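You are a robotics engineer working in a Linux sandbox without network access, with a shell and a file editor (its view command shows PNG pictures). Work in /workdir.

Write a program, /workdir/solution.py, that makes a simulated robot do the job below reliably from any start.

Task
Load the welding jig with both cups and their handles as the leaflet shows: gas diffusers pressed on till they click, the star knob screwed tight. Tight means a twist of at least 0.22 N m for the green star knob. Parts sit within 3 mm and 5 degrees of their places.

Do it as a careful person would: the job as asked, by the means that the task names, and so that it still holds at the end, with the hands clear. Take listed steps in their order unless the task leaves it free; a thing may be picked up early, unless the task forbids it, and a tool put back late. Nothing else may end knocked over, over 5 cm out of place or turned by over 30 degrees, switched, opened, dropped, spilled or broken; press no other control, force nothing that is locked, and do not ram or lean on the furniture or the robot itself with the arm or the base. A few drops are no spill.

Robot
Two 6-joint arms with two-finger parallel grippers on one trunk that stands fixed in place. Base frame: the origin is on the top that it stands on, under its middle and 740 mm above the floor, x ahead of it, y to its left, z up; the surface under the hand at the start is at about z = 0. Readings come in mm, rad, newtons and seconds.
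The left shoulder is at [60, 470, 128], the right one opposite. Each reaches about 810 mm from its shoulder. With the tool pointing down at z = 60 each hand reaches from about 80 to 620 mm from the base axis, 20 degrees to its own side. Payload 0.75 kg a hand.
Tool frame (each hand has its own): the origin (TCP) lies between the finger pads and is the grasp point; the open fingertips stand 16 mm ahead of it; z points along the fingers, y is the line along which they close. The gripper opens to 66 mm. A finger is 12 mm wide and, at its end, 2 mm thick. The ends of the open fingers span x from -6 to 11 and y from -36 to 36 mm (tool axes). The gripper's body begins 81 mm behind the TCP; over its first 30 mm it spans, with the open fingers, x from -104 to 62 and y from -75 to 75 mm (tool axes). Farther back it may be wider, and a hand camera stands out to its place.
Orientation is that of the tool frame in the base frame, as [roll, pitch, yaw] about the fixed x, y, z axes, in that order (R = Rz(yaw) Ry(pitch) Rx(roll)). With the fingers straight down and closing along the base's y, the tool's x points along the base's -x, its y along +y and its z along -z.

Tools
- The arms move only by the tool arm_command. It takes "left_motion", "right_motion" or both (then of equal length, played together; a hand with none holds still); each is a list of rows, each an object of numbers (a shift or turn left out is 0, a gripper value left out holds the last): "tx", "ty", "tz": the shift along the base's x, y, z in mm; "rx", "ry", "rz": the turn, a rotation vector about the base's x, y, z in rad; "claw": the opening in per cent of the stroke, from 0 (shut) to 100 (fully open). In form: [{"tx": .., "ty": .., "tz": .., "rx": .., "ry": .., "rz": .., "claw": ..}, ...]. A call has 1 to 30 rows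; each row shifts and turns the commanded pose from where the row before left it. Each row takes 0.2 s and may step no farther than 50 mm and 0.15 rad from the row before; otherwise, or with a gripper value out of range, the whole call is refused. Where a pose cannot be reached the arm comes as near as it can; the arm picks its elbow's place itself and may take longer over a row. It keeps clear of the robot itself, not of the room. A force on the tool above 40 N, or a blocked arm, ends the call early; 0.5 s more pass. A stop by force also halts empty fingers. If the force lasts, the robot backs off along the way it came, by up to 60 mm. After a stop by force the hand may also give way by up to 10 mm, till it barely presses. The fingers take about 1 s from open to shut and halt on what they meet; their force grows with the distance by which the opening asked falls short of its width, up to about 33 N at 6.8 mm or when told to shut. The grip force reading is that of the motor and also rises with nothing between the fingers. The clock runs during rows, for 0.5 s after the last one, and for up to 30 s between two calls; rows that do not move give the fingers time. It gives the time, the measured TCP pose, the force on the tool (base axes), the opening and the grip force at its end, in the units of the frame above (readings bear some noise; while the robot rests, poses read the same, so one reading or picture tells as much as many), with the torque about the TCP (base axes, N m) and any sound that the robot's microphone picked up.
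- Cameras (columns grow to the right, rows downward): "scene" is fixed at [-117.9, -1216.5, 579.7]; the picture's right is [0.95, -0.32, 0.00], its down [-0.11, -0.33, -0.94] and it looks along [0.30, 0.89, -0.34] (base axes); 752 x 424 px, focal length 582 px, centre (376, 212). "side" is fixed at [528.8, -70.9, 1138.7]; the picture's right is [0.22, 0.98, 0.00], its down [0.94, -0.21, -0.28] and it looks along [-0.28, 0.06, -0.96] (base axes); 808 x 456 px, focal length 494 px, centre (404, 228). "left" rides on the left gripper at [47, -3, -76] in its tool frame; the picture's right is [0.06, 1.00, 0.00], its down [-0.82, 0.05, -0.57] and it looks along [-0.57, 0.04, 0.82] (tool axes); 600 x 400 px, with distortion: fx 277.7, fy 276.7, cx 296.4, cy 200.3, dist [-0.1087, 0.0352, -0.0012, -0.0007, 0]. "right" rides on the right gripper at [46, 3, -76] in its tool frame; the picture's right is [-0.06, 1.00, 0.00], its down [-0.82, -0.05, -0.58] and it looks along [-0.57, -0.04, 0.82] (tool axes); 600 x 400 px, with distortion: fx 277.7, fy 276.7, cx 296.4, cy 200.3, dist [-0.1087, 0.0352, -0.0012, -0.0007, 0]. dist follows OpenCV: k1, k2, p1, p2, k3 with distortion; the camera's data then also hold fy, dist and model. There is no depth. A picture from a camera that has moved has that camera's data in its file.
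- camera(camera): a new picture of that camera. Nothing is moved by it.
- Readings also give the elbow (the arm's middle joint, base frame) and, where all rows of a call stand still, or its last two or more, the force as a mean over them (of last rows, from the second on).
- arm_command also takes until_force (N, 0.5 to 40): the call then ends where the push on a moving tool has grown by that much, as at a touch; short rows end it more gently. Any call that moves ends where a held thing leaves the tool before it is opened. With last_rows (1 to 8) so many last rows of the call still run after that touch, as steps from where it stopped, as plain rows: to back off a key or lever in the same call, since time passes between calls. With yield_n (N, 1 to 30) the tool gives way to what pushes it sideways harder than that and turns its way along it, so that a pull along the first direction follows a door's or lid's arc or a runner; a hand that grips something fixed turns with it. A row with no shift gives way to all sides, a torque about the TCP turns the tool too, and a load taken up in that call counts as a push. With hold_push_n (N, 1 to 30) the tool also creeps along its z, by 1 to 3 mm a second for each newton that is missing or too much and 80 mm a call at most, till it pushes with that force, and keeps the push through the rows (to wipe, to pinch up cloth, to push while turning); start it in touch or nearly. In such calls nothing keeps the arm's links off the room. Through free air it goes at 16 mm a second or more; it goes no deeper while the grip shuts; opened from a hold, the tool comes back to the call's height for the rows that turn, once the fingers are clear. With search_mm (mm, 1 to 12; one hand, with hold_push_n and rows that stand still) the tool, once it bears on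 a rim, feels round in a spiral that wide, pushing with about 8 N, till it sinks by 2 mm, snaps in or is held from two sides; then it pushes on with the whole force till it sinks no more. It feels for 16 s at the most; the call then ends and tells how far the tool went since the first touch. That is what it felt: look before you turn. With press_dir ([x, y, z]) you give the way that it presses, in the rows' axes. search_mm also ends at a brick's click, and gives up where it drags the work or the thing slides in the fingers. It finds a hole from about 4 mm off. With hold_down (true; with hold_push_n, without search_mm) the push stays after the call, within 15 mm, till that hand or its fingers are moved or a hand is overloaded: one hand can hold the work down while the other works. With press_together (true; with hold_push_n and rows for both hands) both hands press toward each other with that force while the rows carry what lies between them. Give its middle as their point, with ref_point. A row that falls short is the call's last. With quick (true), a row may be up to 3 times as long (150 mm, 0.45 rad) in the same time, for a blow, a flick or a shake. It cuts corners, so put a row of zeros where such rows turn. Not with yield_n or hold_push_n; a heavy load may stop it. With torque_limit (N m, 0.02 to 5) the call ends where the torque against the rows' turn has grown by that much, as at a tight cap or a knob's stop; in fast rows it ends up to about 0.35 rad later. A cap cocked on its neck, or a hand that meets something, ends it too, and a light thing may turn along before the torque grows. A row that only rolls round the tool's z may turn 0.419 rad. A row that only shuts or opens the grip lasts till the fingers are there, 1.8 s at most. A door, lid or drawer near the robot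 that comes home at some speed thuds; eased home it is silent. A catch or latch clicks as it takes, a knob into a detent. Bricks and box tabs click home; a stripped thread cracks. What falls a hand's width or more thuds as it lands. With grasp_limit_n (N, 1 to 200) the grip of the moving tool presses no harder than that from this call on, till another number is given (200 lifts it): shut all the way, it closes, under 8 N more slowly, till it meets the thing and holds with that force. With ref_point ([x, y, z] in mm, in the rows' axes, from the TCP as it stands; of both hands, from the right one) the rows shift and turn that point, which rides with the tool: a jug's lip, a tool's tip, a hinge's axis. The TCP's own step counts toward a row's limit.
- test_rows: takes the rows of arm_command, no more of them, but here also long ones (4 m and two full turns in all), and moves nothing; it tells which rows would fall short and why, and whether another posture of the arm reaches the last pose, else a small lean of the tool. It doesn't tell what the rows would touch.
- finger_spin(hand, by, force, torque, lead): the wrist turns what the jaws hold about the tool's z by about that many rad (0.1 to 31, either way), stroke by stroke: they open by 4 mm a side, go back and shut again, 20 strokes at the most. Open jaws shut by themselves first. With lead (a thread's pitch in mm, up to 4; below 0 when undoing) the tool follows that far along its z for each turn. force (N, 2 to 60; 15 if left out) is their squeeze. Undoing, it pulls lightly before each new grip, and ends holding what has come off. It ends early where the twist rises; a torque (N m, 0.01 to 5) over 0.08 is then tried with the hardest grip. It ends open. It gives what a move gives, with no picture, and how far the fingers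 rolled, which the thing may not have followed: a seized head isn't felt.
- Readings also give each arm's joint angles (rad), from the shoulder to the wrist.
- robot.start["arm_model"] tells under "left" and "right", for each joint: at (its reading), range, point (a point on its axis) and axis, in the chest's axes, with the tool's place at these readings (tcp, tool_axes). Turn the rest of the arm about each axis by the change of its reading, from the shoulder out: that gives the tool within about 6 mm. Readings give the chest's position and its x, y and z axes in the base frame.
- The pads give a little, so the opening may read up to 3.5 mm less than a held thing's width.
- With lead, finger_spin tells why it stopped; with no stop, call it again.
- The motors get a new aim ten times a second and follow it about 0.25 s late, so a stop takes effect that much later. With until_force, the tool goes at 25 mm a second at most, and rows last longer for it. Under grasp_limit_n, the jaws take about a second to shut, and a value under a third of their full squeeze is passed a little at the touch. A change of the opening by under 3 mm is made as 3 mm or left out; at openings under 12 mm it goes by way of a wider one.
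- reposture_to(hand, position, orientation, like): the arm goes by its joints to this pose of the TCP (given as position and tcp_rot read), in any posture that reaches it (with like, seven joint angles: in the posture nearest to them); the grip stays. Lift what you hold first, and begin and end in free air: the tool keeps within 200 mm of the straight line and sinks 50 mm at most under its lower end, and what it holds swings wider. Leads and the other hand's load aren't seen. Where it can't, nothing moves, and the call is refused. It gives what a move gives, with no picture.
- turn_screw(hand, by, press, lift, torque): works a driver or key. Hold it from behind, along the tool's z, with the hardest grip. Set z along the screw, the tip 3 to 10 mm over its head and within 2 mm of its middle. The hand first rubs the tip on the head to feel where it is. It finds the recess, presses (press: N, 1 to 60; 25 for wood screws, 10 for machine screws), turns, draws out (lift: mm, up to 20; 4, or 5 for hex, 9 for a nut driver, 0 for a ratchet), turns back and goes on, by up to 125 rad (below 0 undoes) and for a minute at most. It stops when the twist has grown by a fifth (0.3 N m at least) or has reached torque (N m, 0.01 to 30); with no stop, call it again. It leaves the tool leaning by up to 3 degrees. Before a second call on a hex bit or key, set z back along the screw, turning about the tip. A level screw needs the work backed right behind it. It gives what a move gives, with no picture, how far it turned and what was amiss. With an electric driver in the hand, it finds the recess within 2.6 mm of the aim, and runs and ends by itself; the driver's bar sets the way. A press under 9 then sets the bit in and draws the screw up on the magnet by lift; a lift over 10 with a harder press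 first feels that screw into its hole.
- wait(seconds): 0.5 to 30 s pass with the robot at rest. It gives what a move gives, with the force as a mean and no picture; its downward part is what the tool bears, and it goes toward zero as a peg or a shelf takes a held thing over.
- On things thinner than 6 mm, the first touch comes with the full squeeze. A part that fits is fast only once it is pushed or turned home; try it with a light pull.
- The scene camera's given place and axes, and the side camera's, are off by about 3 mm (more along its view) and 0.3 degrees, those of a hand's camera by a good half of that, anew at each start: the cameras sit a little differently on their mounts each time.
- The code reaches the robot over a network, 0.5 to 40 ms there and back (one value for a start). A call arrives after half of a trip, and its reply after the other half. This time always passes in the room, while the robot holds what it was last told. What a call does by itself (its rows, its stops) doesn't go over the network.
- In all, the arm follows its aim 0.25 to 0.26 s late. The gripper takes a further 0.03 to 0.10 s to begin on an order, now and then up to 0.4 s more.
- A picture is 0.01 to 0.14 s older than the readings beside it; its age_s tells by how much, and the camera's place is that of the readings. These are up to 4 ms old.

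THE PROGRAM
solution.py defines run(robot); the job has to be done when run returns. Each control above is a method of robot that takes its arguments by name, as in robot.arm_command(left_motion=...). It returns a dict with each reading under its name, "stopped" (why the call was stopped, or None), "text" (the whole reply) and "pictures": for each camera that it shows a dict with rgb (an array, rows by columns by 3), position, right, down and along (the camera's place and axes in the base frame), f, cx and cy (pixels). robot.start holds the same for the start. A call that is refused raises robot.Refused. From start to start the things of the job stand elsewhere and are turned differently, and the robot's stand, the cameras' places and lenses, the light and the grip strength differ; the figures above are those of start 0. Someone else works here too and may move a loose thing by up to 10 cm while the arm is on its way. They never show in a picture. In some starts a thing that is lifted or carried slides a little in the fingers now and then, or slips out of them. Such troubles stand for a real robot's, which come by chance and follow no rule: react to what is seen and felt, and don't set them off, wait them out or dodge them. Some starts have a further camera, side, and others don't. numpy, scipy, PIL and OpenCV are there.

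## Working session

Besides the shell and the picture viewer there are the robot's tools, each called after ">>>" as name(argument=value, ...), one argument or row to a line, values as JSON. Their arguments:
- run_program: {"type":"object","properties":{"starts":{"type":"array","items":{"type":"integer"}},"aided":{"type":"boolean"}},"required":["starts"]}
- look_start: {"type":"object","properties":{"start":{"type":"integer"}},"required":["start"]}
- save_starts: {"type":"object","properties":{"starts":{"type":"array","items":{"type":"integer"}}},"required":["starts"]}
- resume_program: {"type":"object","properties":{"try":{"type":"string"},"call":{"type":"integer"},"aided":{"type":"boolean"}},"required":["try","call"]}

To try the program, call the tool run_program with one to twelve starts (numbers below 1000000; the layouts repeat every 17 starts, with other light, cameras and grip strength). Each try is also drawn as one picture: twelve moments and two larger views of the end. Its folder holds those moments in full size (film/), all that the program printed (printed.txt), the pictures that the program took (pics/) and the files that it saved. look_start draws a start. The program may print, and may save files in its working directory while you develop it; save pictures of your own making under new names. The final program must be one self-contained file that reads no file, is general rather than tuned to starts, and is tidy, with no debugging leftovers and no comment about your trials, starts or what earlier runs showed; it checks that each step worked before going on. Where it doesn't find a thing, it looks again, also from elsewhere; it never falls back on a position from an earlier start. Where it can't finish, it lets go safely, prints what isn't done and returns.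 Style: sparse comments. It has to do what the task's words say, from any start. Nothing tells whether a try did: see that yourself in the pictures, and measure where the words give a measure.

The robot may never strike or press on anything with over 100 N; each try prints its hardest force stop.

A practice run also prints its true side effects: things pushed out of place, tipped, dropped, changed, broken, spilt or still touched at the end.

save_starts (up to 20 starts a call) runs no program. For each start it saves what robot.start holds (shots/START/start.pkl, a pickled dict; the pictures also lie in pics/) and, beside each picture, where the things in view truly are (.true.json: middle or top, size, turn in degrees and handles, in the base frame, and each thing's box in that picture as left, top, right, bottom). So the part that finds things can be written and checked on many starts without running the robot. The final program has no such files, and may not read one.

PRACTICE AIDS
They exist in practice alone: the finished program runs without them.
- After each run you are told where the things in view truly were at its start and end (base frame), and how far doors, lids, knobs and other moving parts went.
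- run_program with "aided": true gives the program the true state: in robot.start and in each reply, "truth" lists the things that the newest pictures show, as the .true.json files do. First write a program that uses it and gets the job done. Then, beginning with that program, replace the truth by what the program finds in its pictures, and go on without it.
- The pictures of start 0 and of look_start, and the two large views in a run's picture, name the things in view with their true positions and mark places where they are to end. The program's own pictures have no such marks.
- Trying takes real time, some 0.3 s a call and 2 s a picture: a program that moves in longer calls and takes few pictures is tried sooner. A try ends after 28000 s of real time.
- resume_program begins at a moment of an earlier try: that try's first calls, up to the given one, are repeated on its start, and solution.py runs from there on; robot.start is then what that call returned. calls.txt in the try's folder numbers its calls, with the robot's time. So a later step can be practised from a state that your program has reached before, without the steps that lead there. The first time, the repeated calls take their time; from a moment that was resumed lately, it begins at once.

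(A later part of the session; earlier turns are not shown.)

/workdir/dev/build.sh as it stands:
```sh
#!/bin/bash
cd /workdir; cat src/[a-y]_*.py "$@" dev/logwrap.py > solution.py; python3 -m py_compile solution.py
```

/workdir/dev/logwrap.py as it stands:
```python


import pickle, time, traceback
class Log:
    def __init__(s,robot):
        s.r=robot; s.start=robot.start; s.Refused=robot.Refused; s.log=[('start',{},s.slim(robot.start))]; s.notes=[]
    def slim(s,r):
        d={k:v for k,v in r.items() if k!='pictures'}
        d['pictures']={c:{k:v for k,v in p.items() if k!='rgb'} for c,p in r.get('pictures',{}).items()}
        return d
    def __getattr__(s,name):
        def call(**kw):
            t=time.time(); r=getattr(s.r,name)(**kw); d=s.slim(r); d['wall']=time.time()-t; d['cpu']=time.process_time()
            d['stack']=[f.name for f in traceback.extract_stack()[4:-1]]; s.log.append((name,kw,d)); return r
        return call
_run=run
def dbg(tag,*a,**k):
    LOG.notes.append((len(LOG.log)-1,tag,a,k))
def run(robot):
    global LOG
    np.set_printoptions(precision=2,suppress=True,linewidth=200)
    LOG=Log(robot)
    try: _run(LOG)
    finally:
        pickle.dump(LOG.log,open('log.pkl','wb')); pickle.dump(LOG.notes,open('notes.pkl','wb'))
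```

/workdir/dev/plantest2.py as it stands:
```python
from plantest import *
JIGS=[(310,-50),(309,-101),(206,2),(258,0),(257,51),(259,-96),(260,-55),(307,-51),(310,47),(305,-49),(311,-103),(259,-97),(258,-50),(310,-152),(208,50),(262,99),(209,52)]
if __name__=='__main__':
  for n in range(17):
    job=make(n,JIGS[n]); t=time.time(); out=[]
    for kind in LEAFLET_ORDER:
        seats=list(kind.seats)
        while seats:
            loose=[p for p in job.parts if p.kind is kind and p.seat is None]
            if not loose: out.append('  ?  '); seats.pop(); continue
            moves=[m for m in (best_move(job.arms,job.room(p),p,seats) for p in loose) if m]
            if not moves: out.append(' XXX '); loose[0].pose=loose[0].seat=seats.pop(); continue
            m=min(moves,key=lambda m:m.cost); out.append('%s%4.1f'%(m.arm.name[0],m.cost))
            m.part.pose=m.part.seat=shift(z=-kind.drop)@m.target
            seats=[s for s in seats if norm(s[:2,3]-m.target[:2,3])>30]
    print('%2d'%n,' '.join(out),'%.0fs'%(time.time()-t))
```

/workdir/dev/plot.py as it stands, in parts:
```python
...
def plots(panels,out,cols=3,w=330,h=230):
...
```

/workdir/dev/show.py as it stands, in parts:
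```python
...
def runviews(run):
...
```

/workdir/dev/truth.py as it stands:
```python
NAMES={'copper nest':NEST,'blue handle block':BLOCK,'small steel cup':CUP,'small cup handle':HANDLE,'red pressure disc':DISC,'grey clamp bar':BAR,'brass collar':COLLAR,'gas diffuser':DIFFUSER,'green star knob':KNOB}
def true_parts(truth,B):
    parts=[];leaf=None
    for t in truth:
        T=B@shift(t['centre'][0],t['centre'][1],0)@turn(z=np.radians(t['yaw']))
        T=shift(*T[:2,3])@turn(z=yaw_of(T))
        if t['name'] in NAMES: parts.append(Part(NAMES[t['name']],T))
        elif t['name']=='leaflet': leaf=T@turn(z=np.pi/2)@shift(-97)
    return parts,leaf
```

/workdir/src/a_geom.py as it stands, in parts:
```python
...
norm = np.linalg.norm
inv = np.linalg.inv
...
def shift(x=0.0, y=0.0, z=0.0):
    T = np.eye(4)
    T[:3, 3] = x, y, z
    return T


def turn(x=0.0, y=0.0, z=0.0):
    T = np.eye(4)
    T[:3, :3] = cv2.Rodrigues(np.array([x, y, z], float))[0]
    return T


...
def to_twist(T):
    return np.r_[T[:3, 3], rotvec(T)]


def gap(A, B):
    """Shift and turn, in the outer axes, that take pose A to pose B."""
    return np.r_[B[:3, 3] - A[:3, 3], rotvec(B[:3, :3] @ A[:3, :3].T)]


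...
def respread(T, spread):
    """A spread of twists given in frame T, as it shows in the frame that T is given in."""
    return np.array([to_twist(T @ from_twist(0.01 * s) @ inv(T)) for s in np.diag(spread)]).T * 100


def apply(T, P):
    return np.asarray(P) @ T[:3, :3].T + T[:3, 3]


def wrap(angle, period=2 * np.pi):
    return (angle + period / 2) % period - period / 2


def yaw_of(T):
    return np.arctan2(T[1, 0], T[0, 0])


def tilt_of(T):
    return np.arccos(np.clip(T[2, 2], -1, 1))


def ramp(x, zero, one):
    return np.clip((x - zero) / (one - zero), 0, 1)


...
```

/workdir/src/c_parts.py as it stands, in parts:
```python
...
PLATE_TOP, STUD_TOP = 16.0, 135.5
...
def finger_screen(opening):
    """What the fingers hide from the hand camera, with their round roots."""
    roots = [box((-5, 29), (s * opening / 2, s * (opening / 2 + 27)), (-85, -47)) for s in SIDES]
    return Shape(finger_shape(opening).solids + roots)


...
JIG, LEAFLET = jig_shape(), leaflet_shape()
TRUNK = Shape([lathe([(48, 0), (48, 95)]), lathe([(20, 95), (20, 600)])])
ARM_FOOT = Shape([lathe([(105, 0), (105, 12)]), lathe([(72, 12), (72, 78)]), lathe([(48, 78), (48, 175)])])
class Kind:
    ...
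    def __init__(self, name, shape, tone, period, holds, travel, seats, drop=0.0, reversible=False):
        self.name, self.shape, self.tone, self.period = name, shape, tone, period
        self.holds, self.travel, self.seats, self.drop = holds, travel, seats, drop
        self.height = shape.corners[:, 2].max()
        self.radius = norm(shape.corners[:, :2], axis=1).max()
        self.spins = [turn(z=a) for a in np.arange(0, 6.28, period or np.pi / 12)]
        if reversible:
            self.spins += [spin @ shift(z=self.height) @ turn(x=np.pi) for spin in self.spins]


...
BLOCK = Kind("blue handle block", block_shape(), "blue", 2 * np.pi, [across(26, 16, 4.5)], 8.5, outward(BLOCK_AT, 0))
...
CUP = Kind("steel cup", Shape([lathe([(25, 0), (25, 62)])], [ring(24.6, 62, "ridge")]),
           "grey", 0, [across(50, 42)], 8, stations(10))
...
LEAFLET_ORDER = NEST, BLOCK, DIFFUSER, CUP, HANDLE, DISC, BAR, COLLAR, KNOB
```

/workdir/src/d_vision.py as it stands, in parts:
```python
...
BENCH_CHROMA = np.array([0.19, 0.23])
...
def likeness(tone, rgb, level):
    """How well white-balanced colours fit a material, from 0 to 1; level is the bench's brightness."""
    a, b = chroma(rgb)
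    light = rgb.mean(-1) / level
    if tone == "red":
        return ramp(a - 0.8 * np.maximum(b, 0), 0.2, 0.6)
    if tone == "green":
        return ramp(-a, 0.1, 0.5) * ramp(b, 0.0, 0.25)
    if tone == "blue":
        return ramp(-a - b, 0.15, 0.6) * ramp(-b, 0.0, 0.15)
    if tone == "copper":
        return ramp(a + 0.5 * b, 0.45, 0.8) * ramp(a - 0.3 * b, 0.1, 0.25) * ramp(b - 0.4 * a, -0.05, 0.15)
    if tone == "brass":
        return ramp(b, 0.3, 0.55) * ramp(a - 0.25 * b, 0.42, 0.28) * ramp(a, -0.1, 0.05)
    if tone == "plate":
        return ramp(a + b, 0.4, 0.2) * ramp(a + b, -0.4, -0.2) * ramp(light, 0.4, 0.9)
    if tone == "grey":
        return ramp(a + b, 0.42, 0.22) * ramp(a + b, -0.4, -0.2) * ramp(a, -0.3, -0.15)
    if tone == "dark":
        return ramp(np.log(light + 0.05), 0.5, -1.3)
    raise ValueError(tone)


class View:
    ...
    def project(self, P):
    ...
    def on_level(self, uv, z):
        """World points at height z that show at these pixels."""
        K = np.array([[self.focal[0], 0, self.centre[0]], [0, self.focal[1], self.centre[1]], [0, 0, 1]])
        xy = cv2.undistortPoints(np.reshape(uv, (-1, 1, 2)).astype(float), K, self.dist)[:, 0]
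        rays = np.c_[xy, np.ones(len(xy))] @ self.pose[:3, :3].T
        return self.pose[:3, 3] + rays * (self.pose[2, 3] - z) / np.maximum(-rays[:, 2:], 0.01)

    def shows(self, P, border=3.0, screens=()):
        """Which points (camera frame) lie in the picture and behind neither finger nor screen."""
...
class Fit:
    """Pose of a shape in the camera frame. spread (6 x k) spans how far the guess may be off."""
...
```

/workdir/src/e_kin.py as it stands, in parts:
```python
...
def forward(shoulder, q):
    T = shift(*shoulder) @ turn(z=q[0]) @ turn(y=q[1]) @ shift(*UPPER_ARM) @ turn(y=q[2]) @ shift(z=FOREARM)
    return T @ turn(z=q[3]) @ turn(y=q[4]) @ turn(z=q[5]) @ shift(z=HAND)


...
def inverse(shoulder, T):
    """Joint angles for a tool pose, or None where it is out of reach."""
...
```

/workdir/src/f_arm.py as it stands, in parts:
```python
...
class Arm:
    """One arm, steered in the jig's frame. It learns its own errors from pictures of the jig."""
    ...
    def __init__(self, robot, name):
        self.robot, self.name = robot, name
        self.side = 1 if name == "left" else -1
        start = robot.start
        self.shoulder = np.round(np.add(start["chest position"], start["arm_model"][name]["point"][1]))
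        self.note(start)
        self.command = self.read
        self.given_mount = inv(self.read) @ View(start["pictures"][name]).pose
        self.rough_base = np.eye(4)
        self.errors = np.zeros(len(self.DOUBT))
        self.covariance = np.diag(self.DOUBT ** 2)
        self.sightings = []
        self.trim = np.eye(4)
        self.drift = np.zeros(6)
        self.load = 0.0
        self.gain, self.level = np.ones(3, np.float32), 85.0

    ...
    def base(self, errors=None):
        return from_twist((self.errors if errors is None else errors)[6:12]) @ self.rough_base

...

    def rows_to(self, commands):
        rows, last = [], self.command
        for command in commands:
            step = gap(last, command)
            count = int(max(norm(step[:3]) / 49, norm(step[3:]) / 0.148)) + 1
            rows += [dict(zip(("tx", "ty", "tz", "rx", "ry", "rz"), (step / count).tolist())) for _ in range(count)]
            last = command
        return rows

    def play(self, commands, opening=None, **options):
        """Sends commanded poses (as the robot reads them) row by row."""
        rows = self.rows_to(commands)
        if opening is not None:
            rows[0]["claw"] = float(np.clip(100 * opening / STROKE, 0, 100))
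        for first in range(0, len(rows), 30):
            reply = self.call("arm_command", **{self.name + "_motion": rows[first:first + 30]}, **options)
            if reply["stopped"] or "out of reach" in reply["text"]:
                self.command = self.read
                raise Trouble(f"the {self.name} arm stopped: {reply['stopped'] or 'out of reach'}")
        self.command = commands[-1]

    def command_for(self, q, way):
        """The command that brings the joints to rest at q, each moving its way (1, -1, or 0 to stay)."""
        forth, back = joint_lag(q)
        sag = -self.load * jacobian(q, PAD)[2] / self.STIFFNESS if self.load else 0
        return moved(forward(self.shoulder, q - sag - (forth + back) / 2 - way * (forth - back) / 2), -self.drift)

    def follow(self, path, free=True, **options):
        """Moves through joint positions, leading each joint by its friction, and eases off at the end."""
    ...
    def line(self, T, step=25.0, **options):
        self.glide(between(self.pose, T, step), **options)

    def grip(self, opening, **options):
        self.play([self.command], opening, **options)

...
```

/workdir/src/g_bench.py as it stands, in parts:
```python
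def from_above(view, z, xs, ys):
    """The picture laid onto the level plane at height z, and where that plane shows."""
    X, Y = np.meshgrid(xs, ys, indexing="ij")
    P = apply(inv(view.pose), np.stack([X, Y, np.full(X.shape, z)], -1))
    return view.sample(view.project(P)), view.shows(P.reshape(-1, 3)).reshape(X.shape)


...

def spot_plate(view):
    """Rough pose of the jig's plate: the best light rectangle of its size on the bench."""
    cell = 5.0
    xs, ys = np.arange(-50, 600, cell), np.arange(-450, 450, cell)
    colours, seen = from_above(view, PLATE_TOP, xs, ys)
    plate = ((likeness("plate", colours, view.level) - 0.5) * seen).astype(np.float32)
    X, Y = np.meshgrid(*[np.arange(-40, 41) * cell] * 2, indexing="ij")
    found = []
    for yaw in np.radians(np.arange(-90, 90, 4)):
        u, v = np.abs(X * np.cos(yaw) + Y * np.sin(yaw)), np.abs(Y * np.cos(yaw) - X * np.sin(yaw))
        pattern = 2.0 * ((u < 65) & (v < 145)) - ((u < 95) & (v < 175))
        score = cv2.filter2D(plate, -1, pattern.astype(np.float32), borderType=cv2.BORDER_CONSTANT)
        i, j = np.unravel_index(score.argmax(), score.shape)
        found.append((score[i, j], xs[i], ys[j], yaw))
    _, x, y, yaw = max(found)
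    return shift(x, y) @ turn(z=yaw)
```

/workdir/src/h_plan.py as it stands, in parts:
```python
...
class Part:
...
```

View /workdir/pics/s.png

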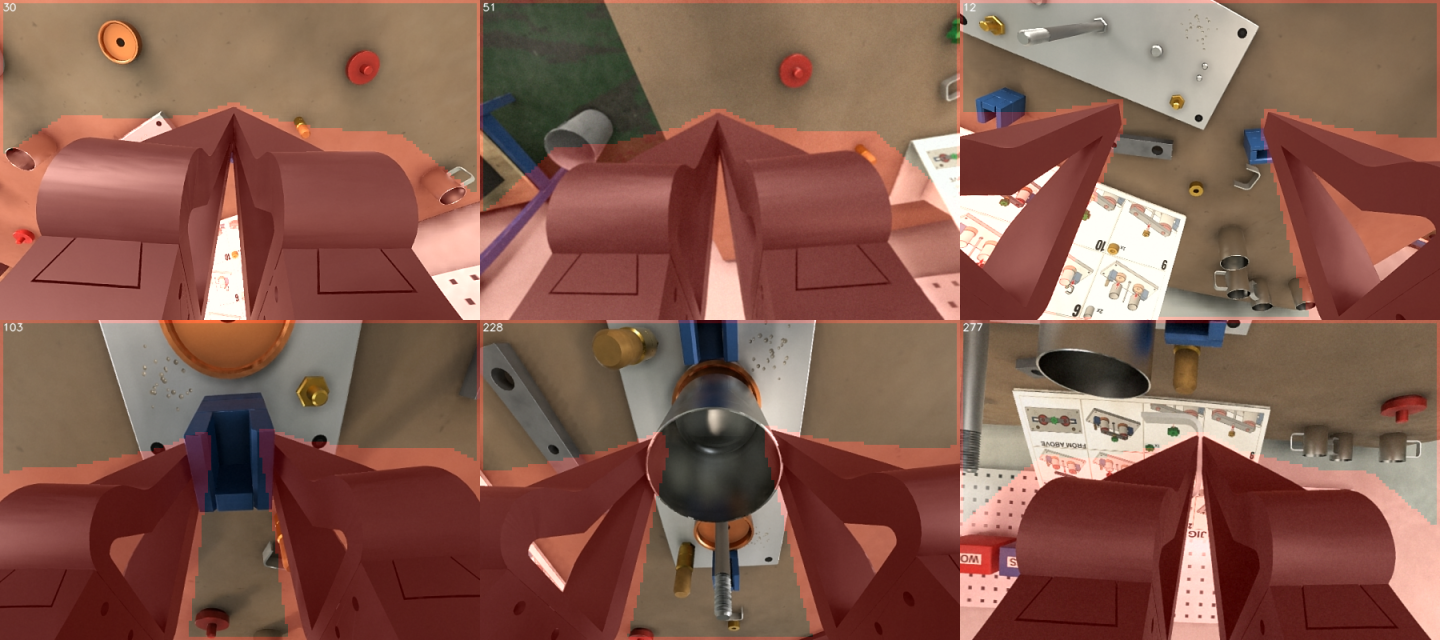

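```bash
cd /workdir && sed -i 's/roots = \[box((-5, 29), (s \* opening \/ 2, s \* (opening \/ 2 + 27)), (-85, -47))/roots = [box((-5, 28), (s * opening \/ 2, s * (opening \/ 2 + 25)), (-85, -49))/' src/c_parts.py && python3 - <<'E'
p='src/g_bench.py'; s=open(p).read()
a=s.index('def spot_plate')
s=s[:a]+'''def best_rectangle(light, xs, ys, pattern, yaws):
    """Pose at which a pattern, given as a function of its own x and y, best matches a map of the bench."""
    X, Y = np.meshgrid(*[np.arange(-55, 56) * (xs[1] - xs[0])] * 2, indexing="ij")
    found = []
    for yaw in np.radians(yaws):
        weights = pattern(X * np.cos(yaw) + Y * np.sin(yaw), Y * np.cos(yaw) - X * np.sin(yaw))
        score = cv2.filter2D(np.float32(light), -1, np.float32(weights), borderType=cv2.BORDER_CONSTANT)
        i, j = np.unravel_index(score.argmax(), score.shape)
        found.append((score[i, j], xs[i], ys[j], yaw))
    _, x, y, yaw = max(found)
    return shift(x, y) @ turn(z=yaw)


def spot_plate(view):
    def pattern(x, y):
        return 2.0 * ((abs(x) < 65) & (abs(y) < 145)) - ((abs(x) < 95) & (abs(y) < 175))

    xs, ys = np.arange(-50, 600, 5.0), np.arange(-450, 450, 5.0)
    colours, seen = from_above(view, PLATE_TOP, xs, ys)
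    return best_rectangle((likeness("plate", colours, view.level) - 0.5) * seen, xs, ys, pattern, range(-90, 90, 4))


def spot_leaflet(views):
    def pattern(x, y):
        return 2.0 * ((abs(x - 15) < 15) & (abs(y) < 210)) - ((abs(x) < 30) & (abs(y) < 250))

    xs, ys = np.arange(70, 600, 5.0), np.arange(-550, 550, 5.0)
    paper, count = 0, 0.1
    for view in views:
        colours, seen = from_above(view, 0, xs, ys, [(JIG, inv(view.pose))])
        paper, count = paper + (likeness("paper", colours, view.level) - 0.4) * seen, count + seen
    pose = best_rectangle(paper / count, xs, ys, pattern, range(-30, 31, 1))
    return pose


def silhouette(view, kind, pose):
    """How much of each pixel the part's tone covers, in a patch round it; and the patch's corner."""
    outlines = [view.project(apply(inv(view.pose) @ pose, corners)) for corners in kind.patches]
    low, high = np.vstack(outlines).min(0), np.vstack(outlines).max(0)
    margin = 2 + 0.15 * (high - low).min()
    corner = np.floor(low - margin).astype(int)
    size = np.ceil(high + margin).astype(int) - corner
    fine = np.zeros(3 * np.minimum(size, 700)[::-1], np.float32)
    for outline in outlines:
        cv2.fillConvexPoly(fine, cv2.convexHull(np.round(3 * (outline - corner) + 1).astype(np.int32)), 1)
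    return cv2.resize(fine, None, fx=1 / 3, fy=1 / 3, interpolation=cv2.INTER_AREA), corner


class Finder:
    """Looks for parts in one picture by their colours and outlines."""

    def __init__(self, view, screens):
        self.view, self.screens = view, screens
        uv = np.mgrid[1.5:view.size[0]:4, 1.5:view.size[1]:4].T
        ground = apply(inv(view.pose), view.on_level(uv, 0))
        free = view.shows(ground, 0, screens) & (norm(ground, axis=1) < 750)
        self.free = cv2.resize(np.float32(free.reshape(uv.shape[:2])), tuple(view.size))
        self.colours = cv2.GaussianBlur(view.rgb, (0, 0), 0.7)

    @functools.lru_cache(16)
    def tone(self, tone):
        return np.float32(likeness(tone, self.colours, self.view.level) * self.free)

    def overlap(self, kind, pose, reach):
        """How well the part's silhouette covers its tone, at best within reach (mm) of pose; and the pose there."""
        view, middle = self.view, apply(pose, kind.middle)
        seen = apply(inv(view.pose), middle)
        if not view.shows(seen[None], 0, self.screens)[0]:
            return None, pose
        mask, corner = silhouette(view, kind, pose)
        slack, rim = int(reach * view.focal[0] / seen[2]) + 1, 2 * int(1.5 + 0.11 * min(mask.shape)) + 1

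        def summed(image, weights):
            size = np.array(mask.shape[::-1]) + 2 * slack
            patch = cv2.warpAffine(image, np.c_[np.eye(2), slack - corner], tuple(size))
            return cv2.matchTemplate(patch, weights, cv2.TM_CCORR)

        tone = self.tone(kind.tone)
        both, area = summed(tone, mask), summed(self.free, mask)
        around = summed(tone, cv2.dilate(mask, cv2.getStructuringElement(cv2.MORPH_ELLIPSE, (rim, rim))))
        score = np.where(area > 0.65 * mask.sum(), both / (area + around - both + 1), -1)
        if score.max() < 0:
            return None, pose
        step = np.array(cv2.minMaxLoc(score)[3]) - slack
        return score.max(), shift(*(view.on_level(view.project(seen) + step, middle[2])[0] - middle)) @ pose

    def blobs(self, kind):
        """Pixels in the middle of patches that have the kind's tone and about its size."""
        mask = np.uint8(self.tone(kind.tone) > 0.45)
        _, _, stats, centres = cv2.connectedComponentsWithStats(cv2.morphologyEx(mask, cv2.MORPH_CLOSE, np.ones((5, 5))))
        depth = apply(inv(self.view.pose), self.view.on_level(centres, kind.middle[2]))[:, 2]
        span = stats[:, 2:4].max(1) * depth / self.view.focal[0] / max(2 * kind.radius, kind.height)
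        return centres[1:][((span > 0.25) & (span < 2.5) & (stats[:, 4] > 25))[1:]]

    def sightings(self, kind, stands):
        """(quality, pose) of whatever looks like the kind resting in one of these stands."""
        found = []
        for uv in self.blobs(kind):
            tried = []
            for stand in stands:
                middle = apply(stand, kind.middle)
                tried.append(self.overlap(kind, shift(*(self.view.on_level(uv, middle[2])[0] - middle)) @ stand, 0.35 * kind.radius + 2))
            score, pose = max(tried, key=lambda pair: pair[0] or 0)
            if (score or 0) > 0.2:
                found.append((score, *self.sharpen(kind, pose)))
        return found

    def sharpen(self, kind, pose):
        spread = respread(inv(pose) @ shift(*pose[:3, 3]), [2.5, 2.5, 0.5, 1e-4, 1e-4, 0.12])
        fit = Fit(self.view, kind.shape, inv(self.view.pose) @ pose, spread, self.screens, tries=100)
        return fit.support, self.view.pose @ fit.pose
'''
s=s.replace("def from_above(view, z, xs, ys):","def from_above(view, z, xs, ys, screens=()):").replace("view.shows(P.reshape(-1, 3))","view.shows(P.reshape(-1, 3), screens=screens)")
open(p,'w').write(s)
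p='src/d_vision.py'; s=open(p).read()
s=s.replace('''    if tone == "grey":''','''    if tone == "paper":
        return ramp(a + b, 0.4, 0.25) * ramp(light, 1.3, 1.7)
    if tone == "grey":''')
open(p,'w').write(s)
p='src/c_parts.py'; s=open(p).read()
s=s.replace('''        if reversible:
''','''        self.patches = [s.corners for s in shape.solids if s.tone == tone] or [e[:, :3] for e, _ in shape.marks]
        self.middle = (np.vstack(self.patches).min(0) + np.vstack(self.patches).max(0)) / 2
        self.stands = [turn(z=a) for a in np.arange(0, period or 0.1, min(0.27, 8 / self.radius))]
        if reversible:
''')
open(p,'w').write(s)
E
cat > dev/det.py <<'E'
from show import *
exec(open('/workdir/dev/truth.py').read())
from plantest2 import JIGS
def dataset(run):
    idx,get,L,N=runviews(run); V=[]; base={}
    for i,t,a,k in N:
        if t=='survey': v=get(i); v.i=i; V.append(v); base[v.name]=v.base
    feet=[apply(base[n],[60,s*470,128]) for n,s in(('left',1),('right',-1))]
    d=feet[0]-feet[1]; mid=(feet[0]+feet[1])/2
    B=shift(mid[0],mid[1])@turn(z=np.arctan2(d[1],d[0])-np.pi/2)@shift(-60)
    T={}
    for c in L:
        for t in c[2].get('truth') or []: T[t['name'],tuple(t['centre'][:2])]=t
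    parts,leaf=true_parts(T.values(),B)
    fix=[(JIG,np.eye(4)),(TRUNK,B)]+[(ARM_FOOT,shift(*f[:2])) for f in feet]
    return V,parts,leaf,fix
if __name__=='__main__':
    rows=[]
    for run in sys.argv[1:]:
        V,parts,leaf,fix=dataset(run); t0=time.time()
        lf=spot_leaflet(V); print(run,'leaflet',to_twist(inv(leaf)@lf)[[0,1,5]],round(time.time()-t0,1))
        for v in V:
            f=Finder(v,[(s,inv(v.pose)@T) for s,T in fix+[(LEAFLET,lf)]])
            for kind in LEAFLET_ORDER:
                for iou,sup,pose in f.sightings(kind,kind.stands):
                    p=min((p for p in parts if p.kind is kind),key=lambda p:norm(p.pose[:2,3]-pose[:2,3]))
                    rows.append((run,v.i,kind.name,iou,sup,norm(p.pose[:2,3]-pose[:2,3]),np.degrees(wrap(yaw_of(pose)-yaw_of(p.pose),kind.period or 1e-9)),inv(v.pose)@pose,tuple(p.pose[:2,3].round())))
        print(' ',[sum(r[0]==run and r[8]==tuple(p.pose[:2,3].round()) and r[5]<14 for r in rows) for p in parts],round(time.time()-t0,1))
    pickle.dump(rows,open('/tmp/det.pkl','wb'))
    P=[]
    for kind in LEAFLET_ORDER:
        R=[r for r in rows if r[2]==kind.name]
        g=[[r for r in R if r[5]<14 and abs(r[6])<15],[r for r in R if r[5]>=14],[r for r in R if r[5]<14 and abs(r[6])>=15]]
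        P.append((kind.name,[([0,1]+[r[3] for r in x],[0,1]+[r[4] for r in x],1) for x in g]))
    plots(P,'/workdir/pics/s.png',3,400,300)
E
cd dev; export OMP_NUM_THREADS=1 OPENBLAS_NUM_THREADS=1; python3 det.py 012_start{17,18,19,21,22,23,24,25}
```

```text
012_start17 leaflet [  1.55 -10.95  -0.02] 0.6
  [np.int64(5), np.int64(7), np.int64(4), np.int64(6), np.int64(6), np.int64(5), np.int64(5), np.int64(6), np.int64(9), np.int64(6), np.int64(3), np.int64(4), np.int64(5), np.int64(4), np.int64(7)] 36.2
012_start18 leaflet [ 6.24  7.12 -0.01] 0.6
  [np.int64(6), np.int64(3), np.int64(7), np.int64(5), np.int64(8), np.int64(2), np.int64(7), np.int64(4), np.int64(6), np.int64(3), np.int64(5), np.int64(5), np.int64(5), np.int64(3), np.int64(5)] 34.8
012_start19 leaflet [ 6.07  1.21 -0.01] 0.5
  [np.int64(3), np.int64(3), np.int64(4), np.int64(8), np.int64(5), np.int64(2), np.int64(5), np.int64(1), np.int64(5), np.int64(6), np.int64(4), np.int64(6), np.int64(7), np.int64(4), np.int64(6)] 43.8
012_start21 leaflet [ 9.59 -1.97 -0.01] 0.5
  [np.int64(3), np.int64(4), np.int64(4), np.int64(6), np.int64(7), np.int64(4), np.int64(6), np.int64(2), np.int64(7), np.int64(7), np.int64(4), np.int64(8), np.int64(3), np.int64(4), np.int64(3)] 37.1
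012_start22 leaflet [ 9.9  -2.86  0.  ] 0.5
  [np.int64(8), np.int64(9), np.int64(4), np.int64(5), np.int64(3), np.int64(3), np.int64(6), np.int64(3), np.int64(9), np.int64(3), np.int64(5), np.int64(5), np.int64(6), np.int64(6), np.int64(6)] 40.5
012_start23 leaflet [ 2.5  10.48  0.02] 0.6
  [np.int64(6), np.int64(4), np.int64(5), np.int64(8), np.int64(7), np.int64(7), np.int64(3), np.int64(5), np.int64(7), np.int64(4), np.int64(4), np.int64(5), np.int64(6), np.int64(7), np.int64(6)] 37.6
012_start24 leaflet [-2.06  1.97  0.  ] 0.6
  [np.int64(5), np.int64(7), np.int64(4), np.int64(7), np.int64(5), np.int64(3), np.int64(4), np.int64(3), np.int64(6), np.int64(5), np.int64(3), np.int64(5), np.int64(6), np.int64(4), np.int64(4)] 37.0
012_start25 leaflet [ 2.5  -1.39 -0.  ] 0.6
  [np.int64(4), np.int64(6), np.int64(4), np.int64(9), np.int64(3), np.int64(4), np.int64(4), np.int64(5), np.int64(7), np.int64(6), np.int64(4), np.int64(7), np.int64(6), np.int64(5), np.int64(5)] 33.6
```

View /workdir/pics/s.png

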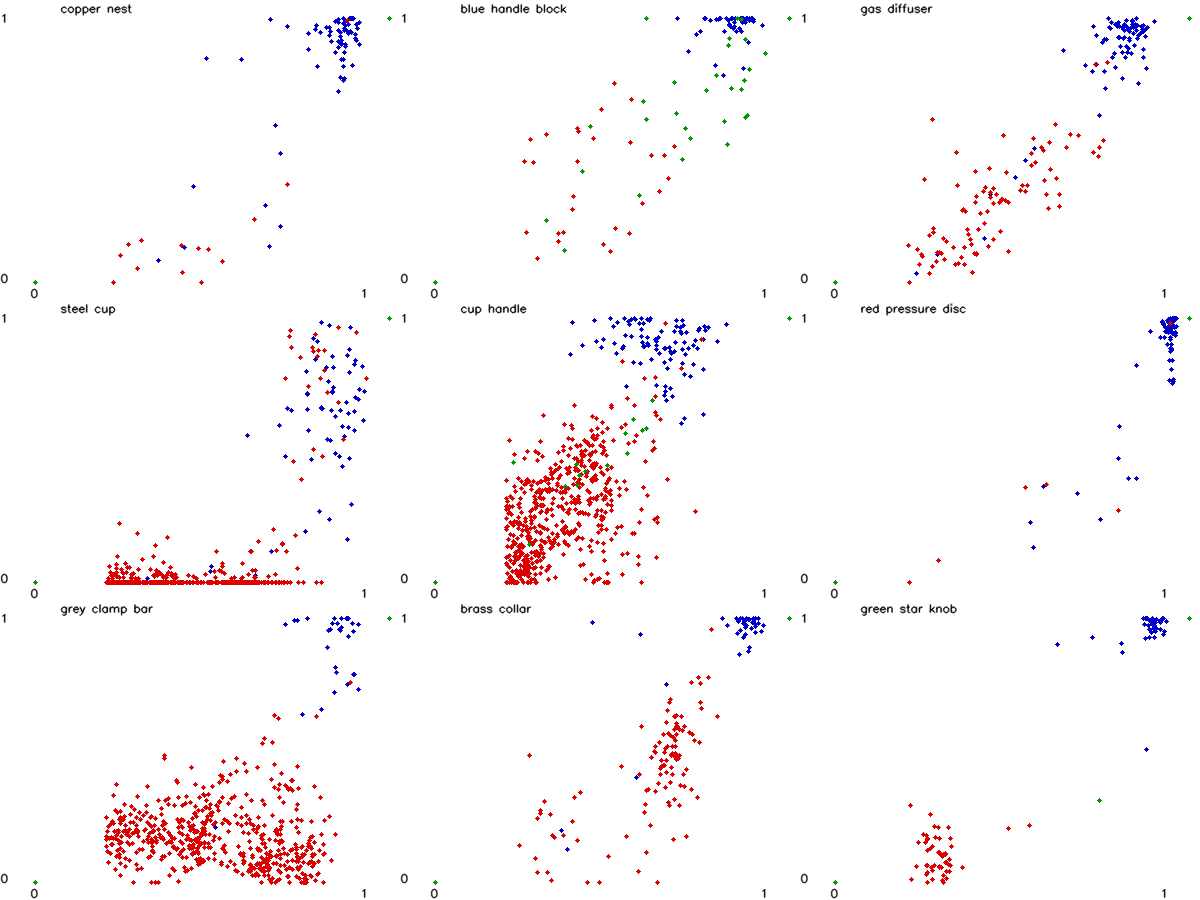

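```bash
cd /workdir && python3 - <<'E'
p='src/g_bench.py'; s=open(p).read()
a=s.index('    def blobs(')
s=s[:a]+'''    def blobs(self, kind):
        """Pixels in the middle of patches that have the kind's tone and about its size."""
        mask = cv2.morphologyEx(np.uint8(self.tone(kind.tone) > 0.45), cv2.MORPH_CLOSE, np.ones((5, 5)))
        _, _, stats, centres = cv2.connectedComponentsWithStats(mask)
        depths = apply(inv(self.view.pose), self.view.on_level(centres, kind.middle[2]))[:, 2]
        for (u, v, width, height, area), centre, depth in zip(stats[1:], centres[1:], depths[1:]):
            span = max(width, height) * depth / self.view.focal[0] / max(2 * kind.radius, kind.height)
            around = np.s_[max(v - 9, 0):v + height + 9, max(u - 9, 0):u + width + 9]
            on_bench = self.tone("bench")[around].sum() > 0.2 * self.free[around].sum()
            if 0.25 < span < 2.5 and area > 25 and (on_bench or kind.tone != "grey"):
                yield centre

    def sightings(self, kind, stands):
        """Whatever looks like the kind, resting in one of these stands."""
        for uv in self.blobs(kind):
            tried = []
            for stand in stands:
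                middle = apply(stand, kind.middle)
                guess = shift(*(self.view.on_level(uv, middle[2])[0] - middle)) @ stand
                tried.append(self.overlap(kind, guess, 0.35 * kind.radius + 2))
            overlap, pose = max(tried, key=lambda pair: pair[0])
            if overlap > 0.3:
                if kind is BLOCK and tilt_of(pose) < 0.1:
                    found = [self.sharpen(kind, pose @ turn(z=k * np.pi / 4)) for k in range(8)]
                    yield max(found, key=lambda part: part.quality + self.slot_shade(part.pose))
                else:
                    yield self.sharpen(kind, pose)

    def sharpen(self, kind, pose):
        spread = respread(inv(pose) @ shift(*pose[:3, 3]), [2.5, 2.5, 0.5, 1e-4, 1e-4, 0.15])
        fit = Fit(self.view, kind.shape, inv(self.view.pose) @ pose, spread, self.screens, tries=100)
        part = Part(kind, self.view.pose @ fit.pose)
        part.quality = fit.support * self.overlap(kind, part.pose, 0)[0]
        part.range = norm(fit.pose[:3, 3])
        return part

    def probe(self, points, screens=()):
        """The colours at those world points that show."""
        P = apply(inv(self.view.pose), points)
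        uv = self.view.project(P[self.view.shows(P, screens=screens)]).round().astype(int)
        return self.colours[uv[:, 1], uv[:, 0]][self.free[uv[:, 1], uv[:, 0]] > 0.5]

    def slot_shade(self, pose):
        """How much darker a block's slot is than its top."""
        top = self.probe(apply(pose, [(11, y, 45) for y in (-4, 0, 4)] + [(0, 11, 45), (0, -11, 45)]))
        slot = self.probe(apply(pose, [(x, y, 43) for x in (-11, -8) for y in (-3, 3)]))
        return np.log((top.mean() + 8) / (slot.mean() + 8)) if len(top) and len(slot) else 0.0


def has_handle(finders, pose):
    """Whether the cup at this pose is a finished mug."""
    strip = [(r, y, 53) for r in (32, 37, 42, 47) for y in (-2, 2)]
    best = 0.0
    for spin in CUP.spins:
        grey = [likeness("grey", f.probe(apply(pose @ spin, strip), [(CUP.shape, inv(f.view.pose) @ pose)]), f.view.level)
                for f in finders]
        best = max(best, np.concatenate(grey).sum() / (sum(map(len, grey)) + 2))
    return best


def gather(finders, kind, stands):
    """Things of one kind over several pictures, the surest first."""
    seen = [part for finder in finders for part in finder.sightings(kind, stands) if part.quality > 0.3]
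    things = []
    for part in sorted(seen, key=lambda part: part.range / part.quality ** 2):
        same = [t for t in things if norm(gap(t.pose, part.pose)[:3]) < 0.04 * part.range]
        if same:
            same[0].quality += 0.3 * (part.quality - 0.3)
        else:
            things.append(part)
    return sorted(things, key=lambda part: -part.quality)
'''
s=s.replace("return None, pose","return 0.0, pose").replace('''both / (area + around - both + 1), -1)
        if score.max() < 0:
            return 0.0, pose
''','''both / (area + around - both + 1), 0)
''')
open(p,'w').write(s)
p='src/d_vision.py'; s=open(p).read()
s=s.replace('''    if tone == "paper":''','''    if tone == "bench":
        return ramp(np.hypot(a - BENCH_CHROMA[0], b - BENCH_CHROMA[1]), 0.15, 0.08) * ramp(light, 0.4, 0.6)
    if tone == "paper":''')
open(p,'w').write(s)
E
cat > dev/det2.py <<'E'
from det import *
for run in sys.argv[1:]:
    V,parts,leaf,fix=dataset(run); t0=time.time()
    lf=spot_leaflet(V)
    F=[Finder(v,[(s,inv(v.pose)@T) for s,T in fix+[(LEAFLET,lf)]]) for v in V]
    out=[]
    for kind in LEAFLET_ORDER:
        o=kind.name.split()[-1][:4]
        for t in gather(F,kind,kind.stands)[:len(kind.seats)+(3 if kind is CUP else 1)]:
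            p=min((p for p in parts if p.kind is kind),key=lambda p:norm(p.pose[:2,3]-t.pose[:2,3])); d=norm(p.pose[:2,3]-t.pose[:2,3]); y=np.degrees(wrap(yaw_of(t.pose)-yaw_of(p.pose),kind.period or 1e-9))
            o+=' %.1f'%t.quality+('X' if d>14 else '(%dmm)'%d if d>4 else '')+('(%d°)'%y if d<14 and abs(y)>7 else '')+('h%.2f'%has_handle(F,t.pose) if kind is CUP else '')
        out.append(o)
    print(run[4:],'|'.join(out),round(time.time()-t0))
E
cd dev; export OMP_NUM_THREADS=1 OPENBLAS_NUM_THREADS=1; python3 det2.py 012_start{17,18,19,21} & python3 det2.py 012_start{22,23,24,25}; wait
```

```text
start22 nest 1.5(4mm) 1.2(7mm)|bloc 1.7(6mm) 1.4(6mm)|diff 1.5(8mm) 1.4(5mm) 0.4X|cup 0.9(4mm)h0.21 0.9Xh0.89 0.8(7mm)h0.23 0.8Xh0.82 0.7Xh0.77|hand 0.9(7mm) 0.9(6mm)|disc 1.3(8mm) 1.3(5mm)|bar 1.5(7mm)|coll 1.5 0.6X|knob 1.8(5mm) 44
start23 nest 1.9(6mm) 1.5(6mm)|bloc 1.2 1.0(4mm) 0.4X|diff 1.6(7mm) 1.6(7mm) 0.4X|cup 1.0Xh0.92 1.0(8mm)h0.09 0.9(6mm)h0.43 0.8Xh0.86 0.7Xh0.88|hand 1.5(8mm) 1.4(12mm) 0.6X|disc 1.8(9mm) 1.4(4mm)|bar 1.5(6mm)|coll 1.5(13mm) 0.7X|knob 1.8(7mm) 37
start24 nest 1.3(6mm) 1.1(5mm)|bloc 1.5(5mm) 1.2 0.4X|diff 1.5 0.9(5mm) 0.3X|cup 0.7(5mm)h0.08 0.6Xh0.85 0.5(4mm)h0.25 0.4Xh0.78|hand 1.1(5mm) 1.0(4mm) 0.4X|disc 1.6(5mm) 1.4(6mm)|bar 1.2(4mm)|coll 1.2(5mm) 0.6X|knob 1.3(4mm) 34
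start25 nest 1.3 1.2|bloc 1.5 1.2 0.5X|diff 1.4 1.4 0.6X|cup 1.1h0.13 0.8h0.08 0.8Xh0.89|hand 1.1 1.1 0.3X|disc 1.9 1.0|bar 1.1 0.3X|coll 1.7 0.8X|knob 1.5 36
start17 nest 1.5(6mm) 1.2|bloc 1.5(6mm) 1.4(8mm) 0.3X|diff 1.2(6mm) 1.0(5mm) 0.4X|cup 0.9(4mm)h0.09 0.8(7mm)h0.21 0.7Xh0.84 0.5Xh0.80|hand 1.4(9mm) 0.8(8mm) 0.4X|disc 1.8(8mm) 1.5(9mm)|bar 1.1(6mm)|coll 1.3 0.4X|knob 1.8(7mm) 39
start18 nest 1.2(7mm) 1.0(12mm)|bloc 1.9(8mm) 1.2(7mm)|diff 1.3(5mm) 1.0(8mm) 0.6X|cup 1.3(6mm)h0.09 0.8Xh0.80 0.7(11mm)h0.31 0.6Xh0.88|hand 1.1(9mm) 0.9(4mm) 0.4X|disc 2.1(5mm) 1.3(12mm)|bar 1.5(5mm)|coll 1.2(4mm) 0.5X|knob 1.5(7mm) 36
start19 nest 0.9 0.8|bloc 1.4 0.9(5mm)|diff 1.5(4mm) 1.1|cup 0.9(5mm)h0.32 0.7Xh0.92 0.5h0.38 0.4Xh0.89|hand 0.9(5mm) 0.8 0.3X|disc 1.7(7mm) 1.6|bar 1.1 0.4X|coll 1.7 0.6X|knob 1.8 48
start21 nest 1.2 1.2(6mm)|bloc 1.5(4mm) 1.2(4mm) 0.3X|diff 1.1(6mm) 1.0(4mm) 0.4X|cup 0.9(10mm)h0.11 0.9h0.19 0.8Xh0.89|hand 1.1(8mm) 1.0(4mm)|disc 1.8(7mm) 1.7(4mm)|bar 1.2(4mm)|coll 2.0(7mm) 0.4X|knob 1.2 39
```

```bash
cd /workdir/dev; export OMP_NUM_THREADS=1 OPENBLAS_NUM_THREADS=1; python3 - <<'E'
from show import *
idx,get,L,N=runviews('010_start9')
for i in range(444,457):
    n,kw,r=L[i]
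    print(i,n,r.get('clock'),r.get('right_position'),r.get('right_tcp_rot'),r.get('right_ft_force'),r.get('right_torque'),r.get('right_finger_gap'),r.get('fingers rolled'),r.get('strokes'),r.get('stopped'),[(t['centre'],t['yaw'],t['tilt']) for t in r.get('truth') or [] if 'knob' in t['name']])
print(L[449][2]['text'][:1500]); print(L[448][2].keys())
E
python3 show.py h 010_start9 447 456
```

```text
444 arm_command 647.1 [309.8, -47.9, 171.4] [3.087, 0.011, -2.234] [-3.4, -4.2, -3.5] [0.11, -0.1, -0.01] 37.8 None None None [([311.0, -50.0, 151.0], 0.0, 1)]
445 arm_command 648.7 [309.8, -47.1, 171.2] [3.103, 0.01, -2.234] [2.8, 4.2, 0.9] [-0.16, 0.08, 0.02] 37.8 None None None [([311.0, -49.0, 151.0], 0.0, 0)]
446 arm_command 650.0 [309.6, -47.4, 166.7] [3.105, -0.002, -2.229] [1.1, 3.2, 3.6] [-0.26, 0.09, 0.01] 37.8 None None None [([311.0, -49.0, 147.0], 0.0, 0)]
447 camera None None None None None None None None None [([311.0, -49.0, 147.0], 0.0, 0)]
448 camera None None None None None None None None None [([311.0, -49.0, 147.0], 0.0, 0)]
449 finger_spin 717.6 [307.3, -49.3, 154.5] [-3.088, -0.003, 1.1] [-0.7, -0.3, -0.8] [0.07, -0.14, 0.01] 65.8 5.62 5 None [([310.0, -50.0, 141.0], 39.0, 0)]
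450 finger_spin 781.0 [307.4, -48.6, 158.6] [-3.093, -0.005, 1.101] [-1.1, -0.9, -1.0] [0.1, -0.15, 0.03] 66.1 3.351 4 None [([310.0, -50.0, 140.0], -151.0, 0)]
451 finger_spin 850.9 [307.4, -50.9, 156.6] [-3.095, -0.016, 1.485] [2.0, 2.9, 2.2] [-0.02, 0.03, 0.0] 66.1 9.093 6 None [([310.0, -50.0, 138.0], 50.0, 0)]
452 finger_spin 915.9 [307.7, -49.6, 153.1] [-3.087, -0.014, 1.38] [0.2, 0.3, 0.7] [-0.14, 0.04, 0.03] 58.8 6.283 7 None [([310.0, -50.0, 137.0], 52.0, 0)]
453 finger_spin 983.1 [307.3, -49.9, 150.6] [-3.091, -0.023, 1.587] [2.0, 3.6, 1.1] [-0.1, 0.04, 0.02] 57.7 12.409 7 None [([310.0, -50.0, 135.0], 65.0, 0)]
454 arm_command 983.9 [307.2, -49.9, 150.6] [-3.091, -0.023, 1.587] [1.2, 3.4, 1.1] [-0.08, 0.07, -0.04] 57.7 None None None [([310.0, -50.0, 135.0], 65.0, 0)]
455 arm_command 986.0 [308.8, -49.5, 225.2] [-3.105, -0.043, 1.592] [5.4, 9.2, 3.1] [-0.14, 0.04, -0.01] 57.7 None None None [([310.0, -50.0, 135.0], 65.0, 0)]
456 camera None None None None None None None None None [([310.0, -50.0, 135.0], 65.0, 0)]
clock: 717.6
left_position: [266.8, 459.8, 293.2]
left_tcp_rot: [-3.068, 0.007, 3.066]
left_ft_force: [0.3, -0.2, 0.7]
left_mean force: [0.04, 0.1, -0.13]
left_torque: [0.01, 0.03, -0.01]
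left_finger_gap: 35.8
left_gripper_force: 0.1
left_joint angles: [-0.021, -0.476, 0.0, 1.81, 0.075, 1.808, -0.08]
left_elbow: [-25.0, 467.9, 422.2]
right_position: [307.3, -49.3, 154.5]
right_tcp_rot: [-3.088, -0.003, 1.1]
right_ft_force: [-0.7, -0.3, -0.8]
right_mean force: [-0.56, -0.5, -0.92]
right_torque: [0.07, -0.14, 0.01]
right_finger_gap: 65.8
right_gripper_force: 0.0
right_joint angles: [1.018, 0.468, 0.0, 1.154, 0.054, 1.52, 3.056]
right_elbow: [159.1, -309.9, 369.1]
chest position: [0.0, 0.0, 127.9]
chest axes: [[1.0, 0.0, 0.0], [0.0, 1.0, 0.0], [0.0, 0.0, 1.0]]
fingers rolled: 5.62
strokes: 5
dict_keys(['stopped', 'text', 'taken', 'truth', 'pictures', 'wall', 'cpu', 'stack'])
```

View /workdir/pics/s.png

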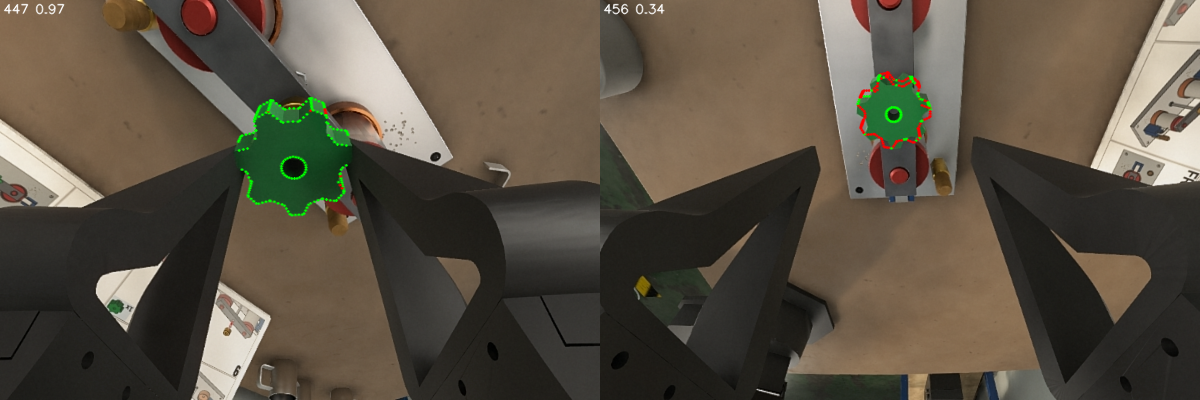

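```bash
cd /workdir && python3 - <<'E'
p='src/f_arm.py'; s=open(p).read()
s=s.replace('''    def rows_to(self, commands):''','''    def rows_to(self, commands, quick=False):''').replace("norm(step[3:]) / 0.148)) + 1","norm(step[3:]) / (0.44 if quick else 0.148))) + 1")
s=s.replace("rows = self.rows_to(commands)",'rows = self.rows_to(commands, "quick" in options)')
open(p,'w').write(s)
E
cat > dev/t5.py <<'E'
def run(robot):
    st=dict(robot.start); st['pictures']=robot.camera(camera='right')['pictures']
    st['arm_model']={'right':{'point':[0,[60,-470,0]]}}; robot.start=st
    a=Arm(robot,'right'); a.command=a.command_for(a.q,0)
    def rep(tag):
        r=a.reply; t=[(t['centre'],t['yaw']) for t in robot.camera(camera='right')['truth'] if 'knob' in t['name']] if tag!='step' else ''
        print(tag,r['clock'],a.read[:3,3],'q6 %.3f'%a.q[5],r['right_ft_force'],r['right_torque'],a.opening,r['stopped'],r.get('heard'),t)
    c=apply(a.pose,[3.4,1.0,0])
    def spun(T,ang,dz=0): return shift(*c)@shift(z=dz)@turn(z=-ang)@shift(*-c)@T
    def rolled(q,ang,dz):
        q=q.copy(); q[5]+=ang; T=shift(z=dz)@forward(a.shoulder,q); return inverse(a.shoulder,T)
    a.line(shift(z=-6)@a.pose,step=3,free=False); rep('down')
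    q=a.q; a.follow([rolled(q,.1*k,0) for k in range(1,11)],free=False); rep('first')
    a.grip(52); a.line(a.pose@shift(3.4,1.0,0),step=3); T0=a.pose; q0=a.q.copy(); q0[5]=-2.7; sunk=0
    for stroke in range(12):
        q=rolled(q0,0,-sunk); n=int(abs(a.q[5]+2.7)/.4)+1
        a.follow([a.q+(q-a.q)*k/n for k in range(1,n+1)],quick=True)
        a.grip(0,grasp_limit_n=8); rep('shut')
        q=a.q
        try: a.follow([rolled(q,5.386*k/14,-1.07*k/14) for k in range(1,15)],quick=True,free=False,torque_limit=.2)
        except Trouble as e: rep('STOP'); break
        sunk+=1.07; rep('turn'); a.grip(52)
    a.grip(52); q=rolled(q0,0,-sunk); n=int(abs(a.q[5]+2.7)/.4)+1
    a.follow([a.q+(q-a.q)*k/n for k in range(1,n+1)],quick=True)
    a.grip(0,grasp_limit_n=200); rep('shut'); q=a.q
    for k in list(np.arange(1,13)*.02)+list(.24+np.arange(1,20)*.08):
        a.play([a.command_for(rolled(q,k,0),0)]); rep('step')
    a.grip(60); rep('end')
E
dev/build.sh dev/t5.py
```

```text
(no output)
```

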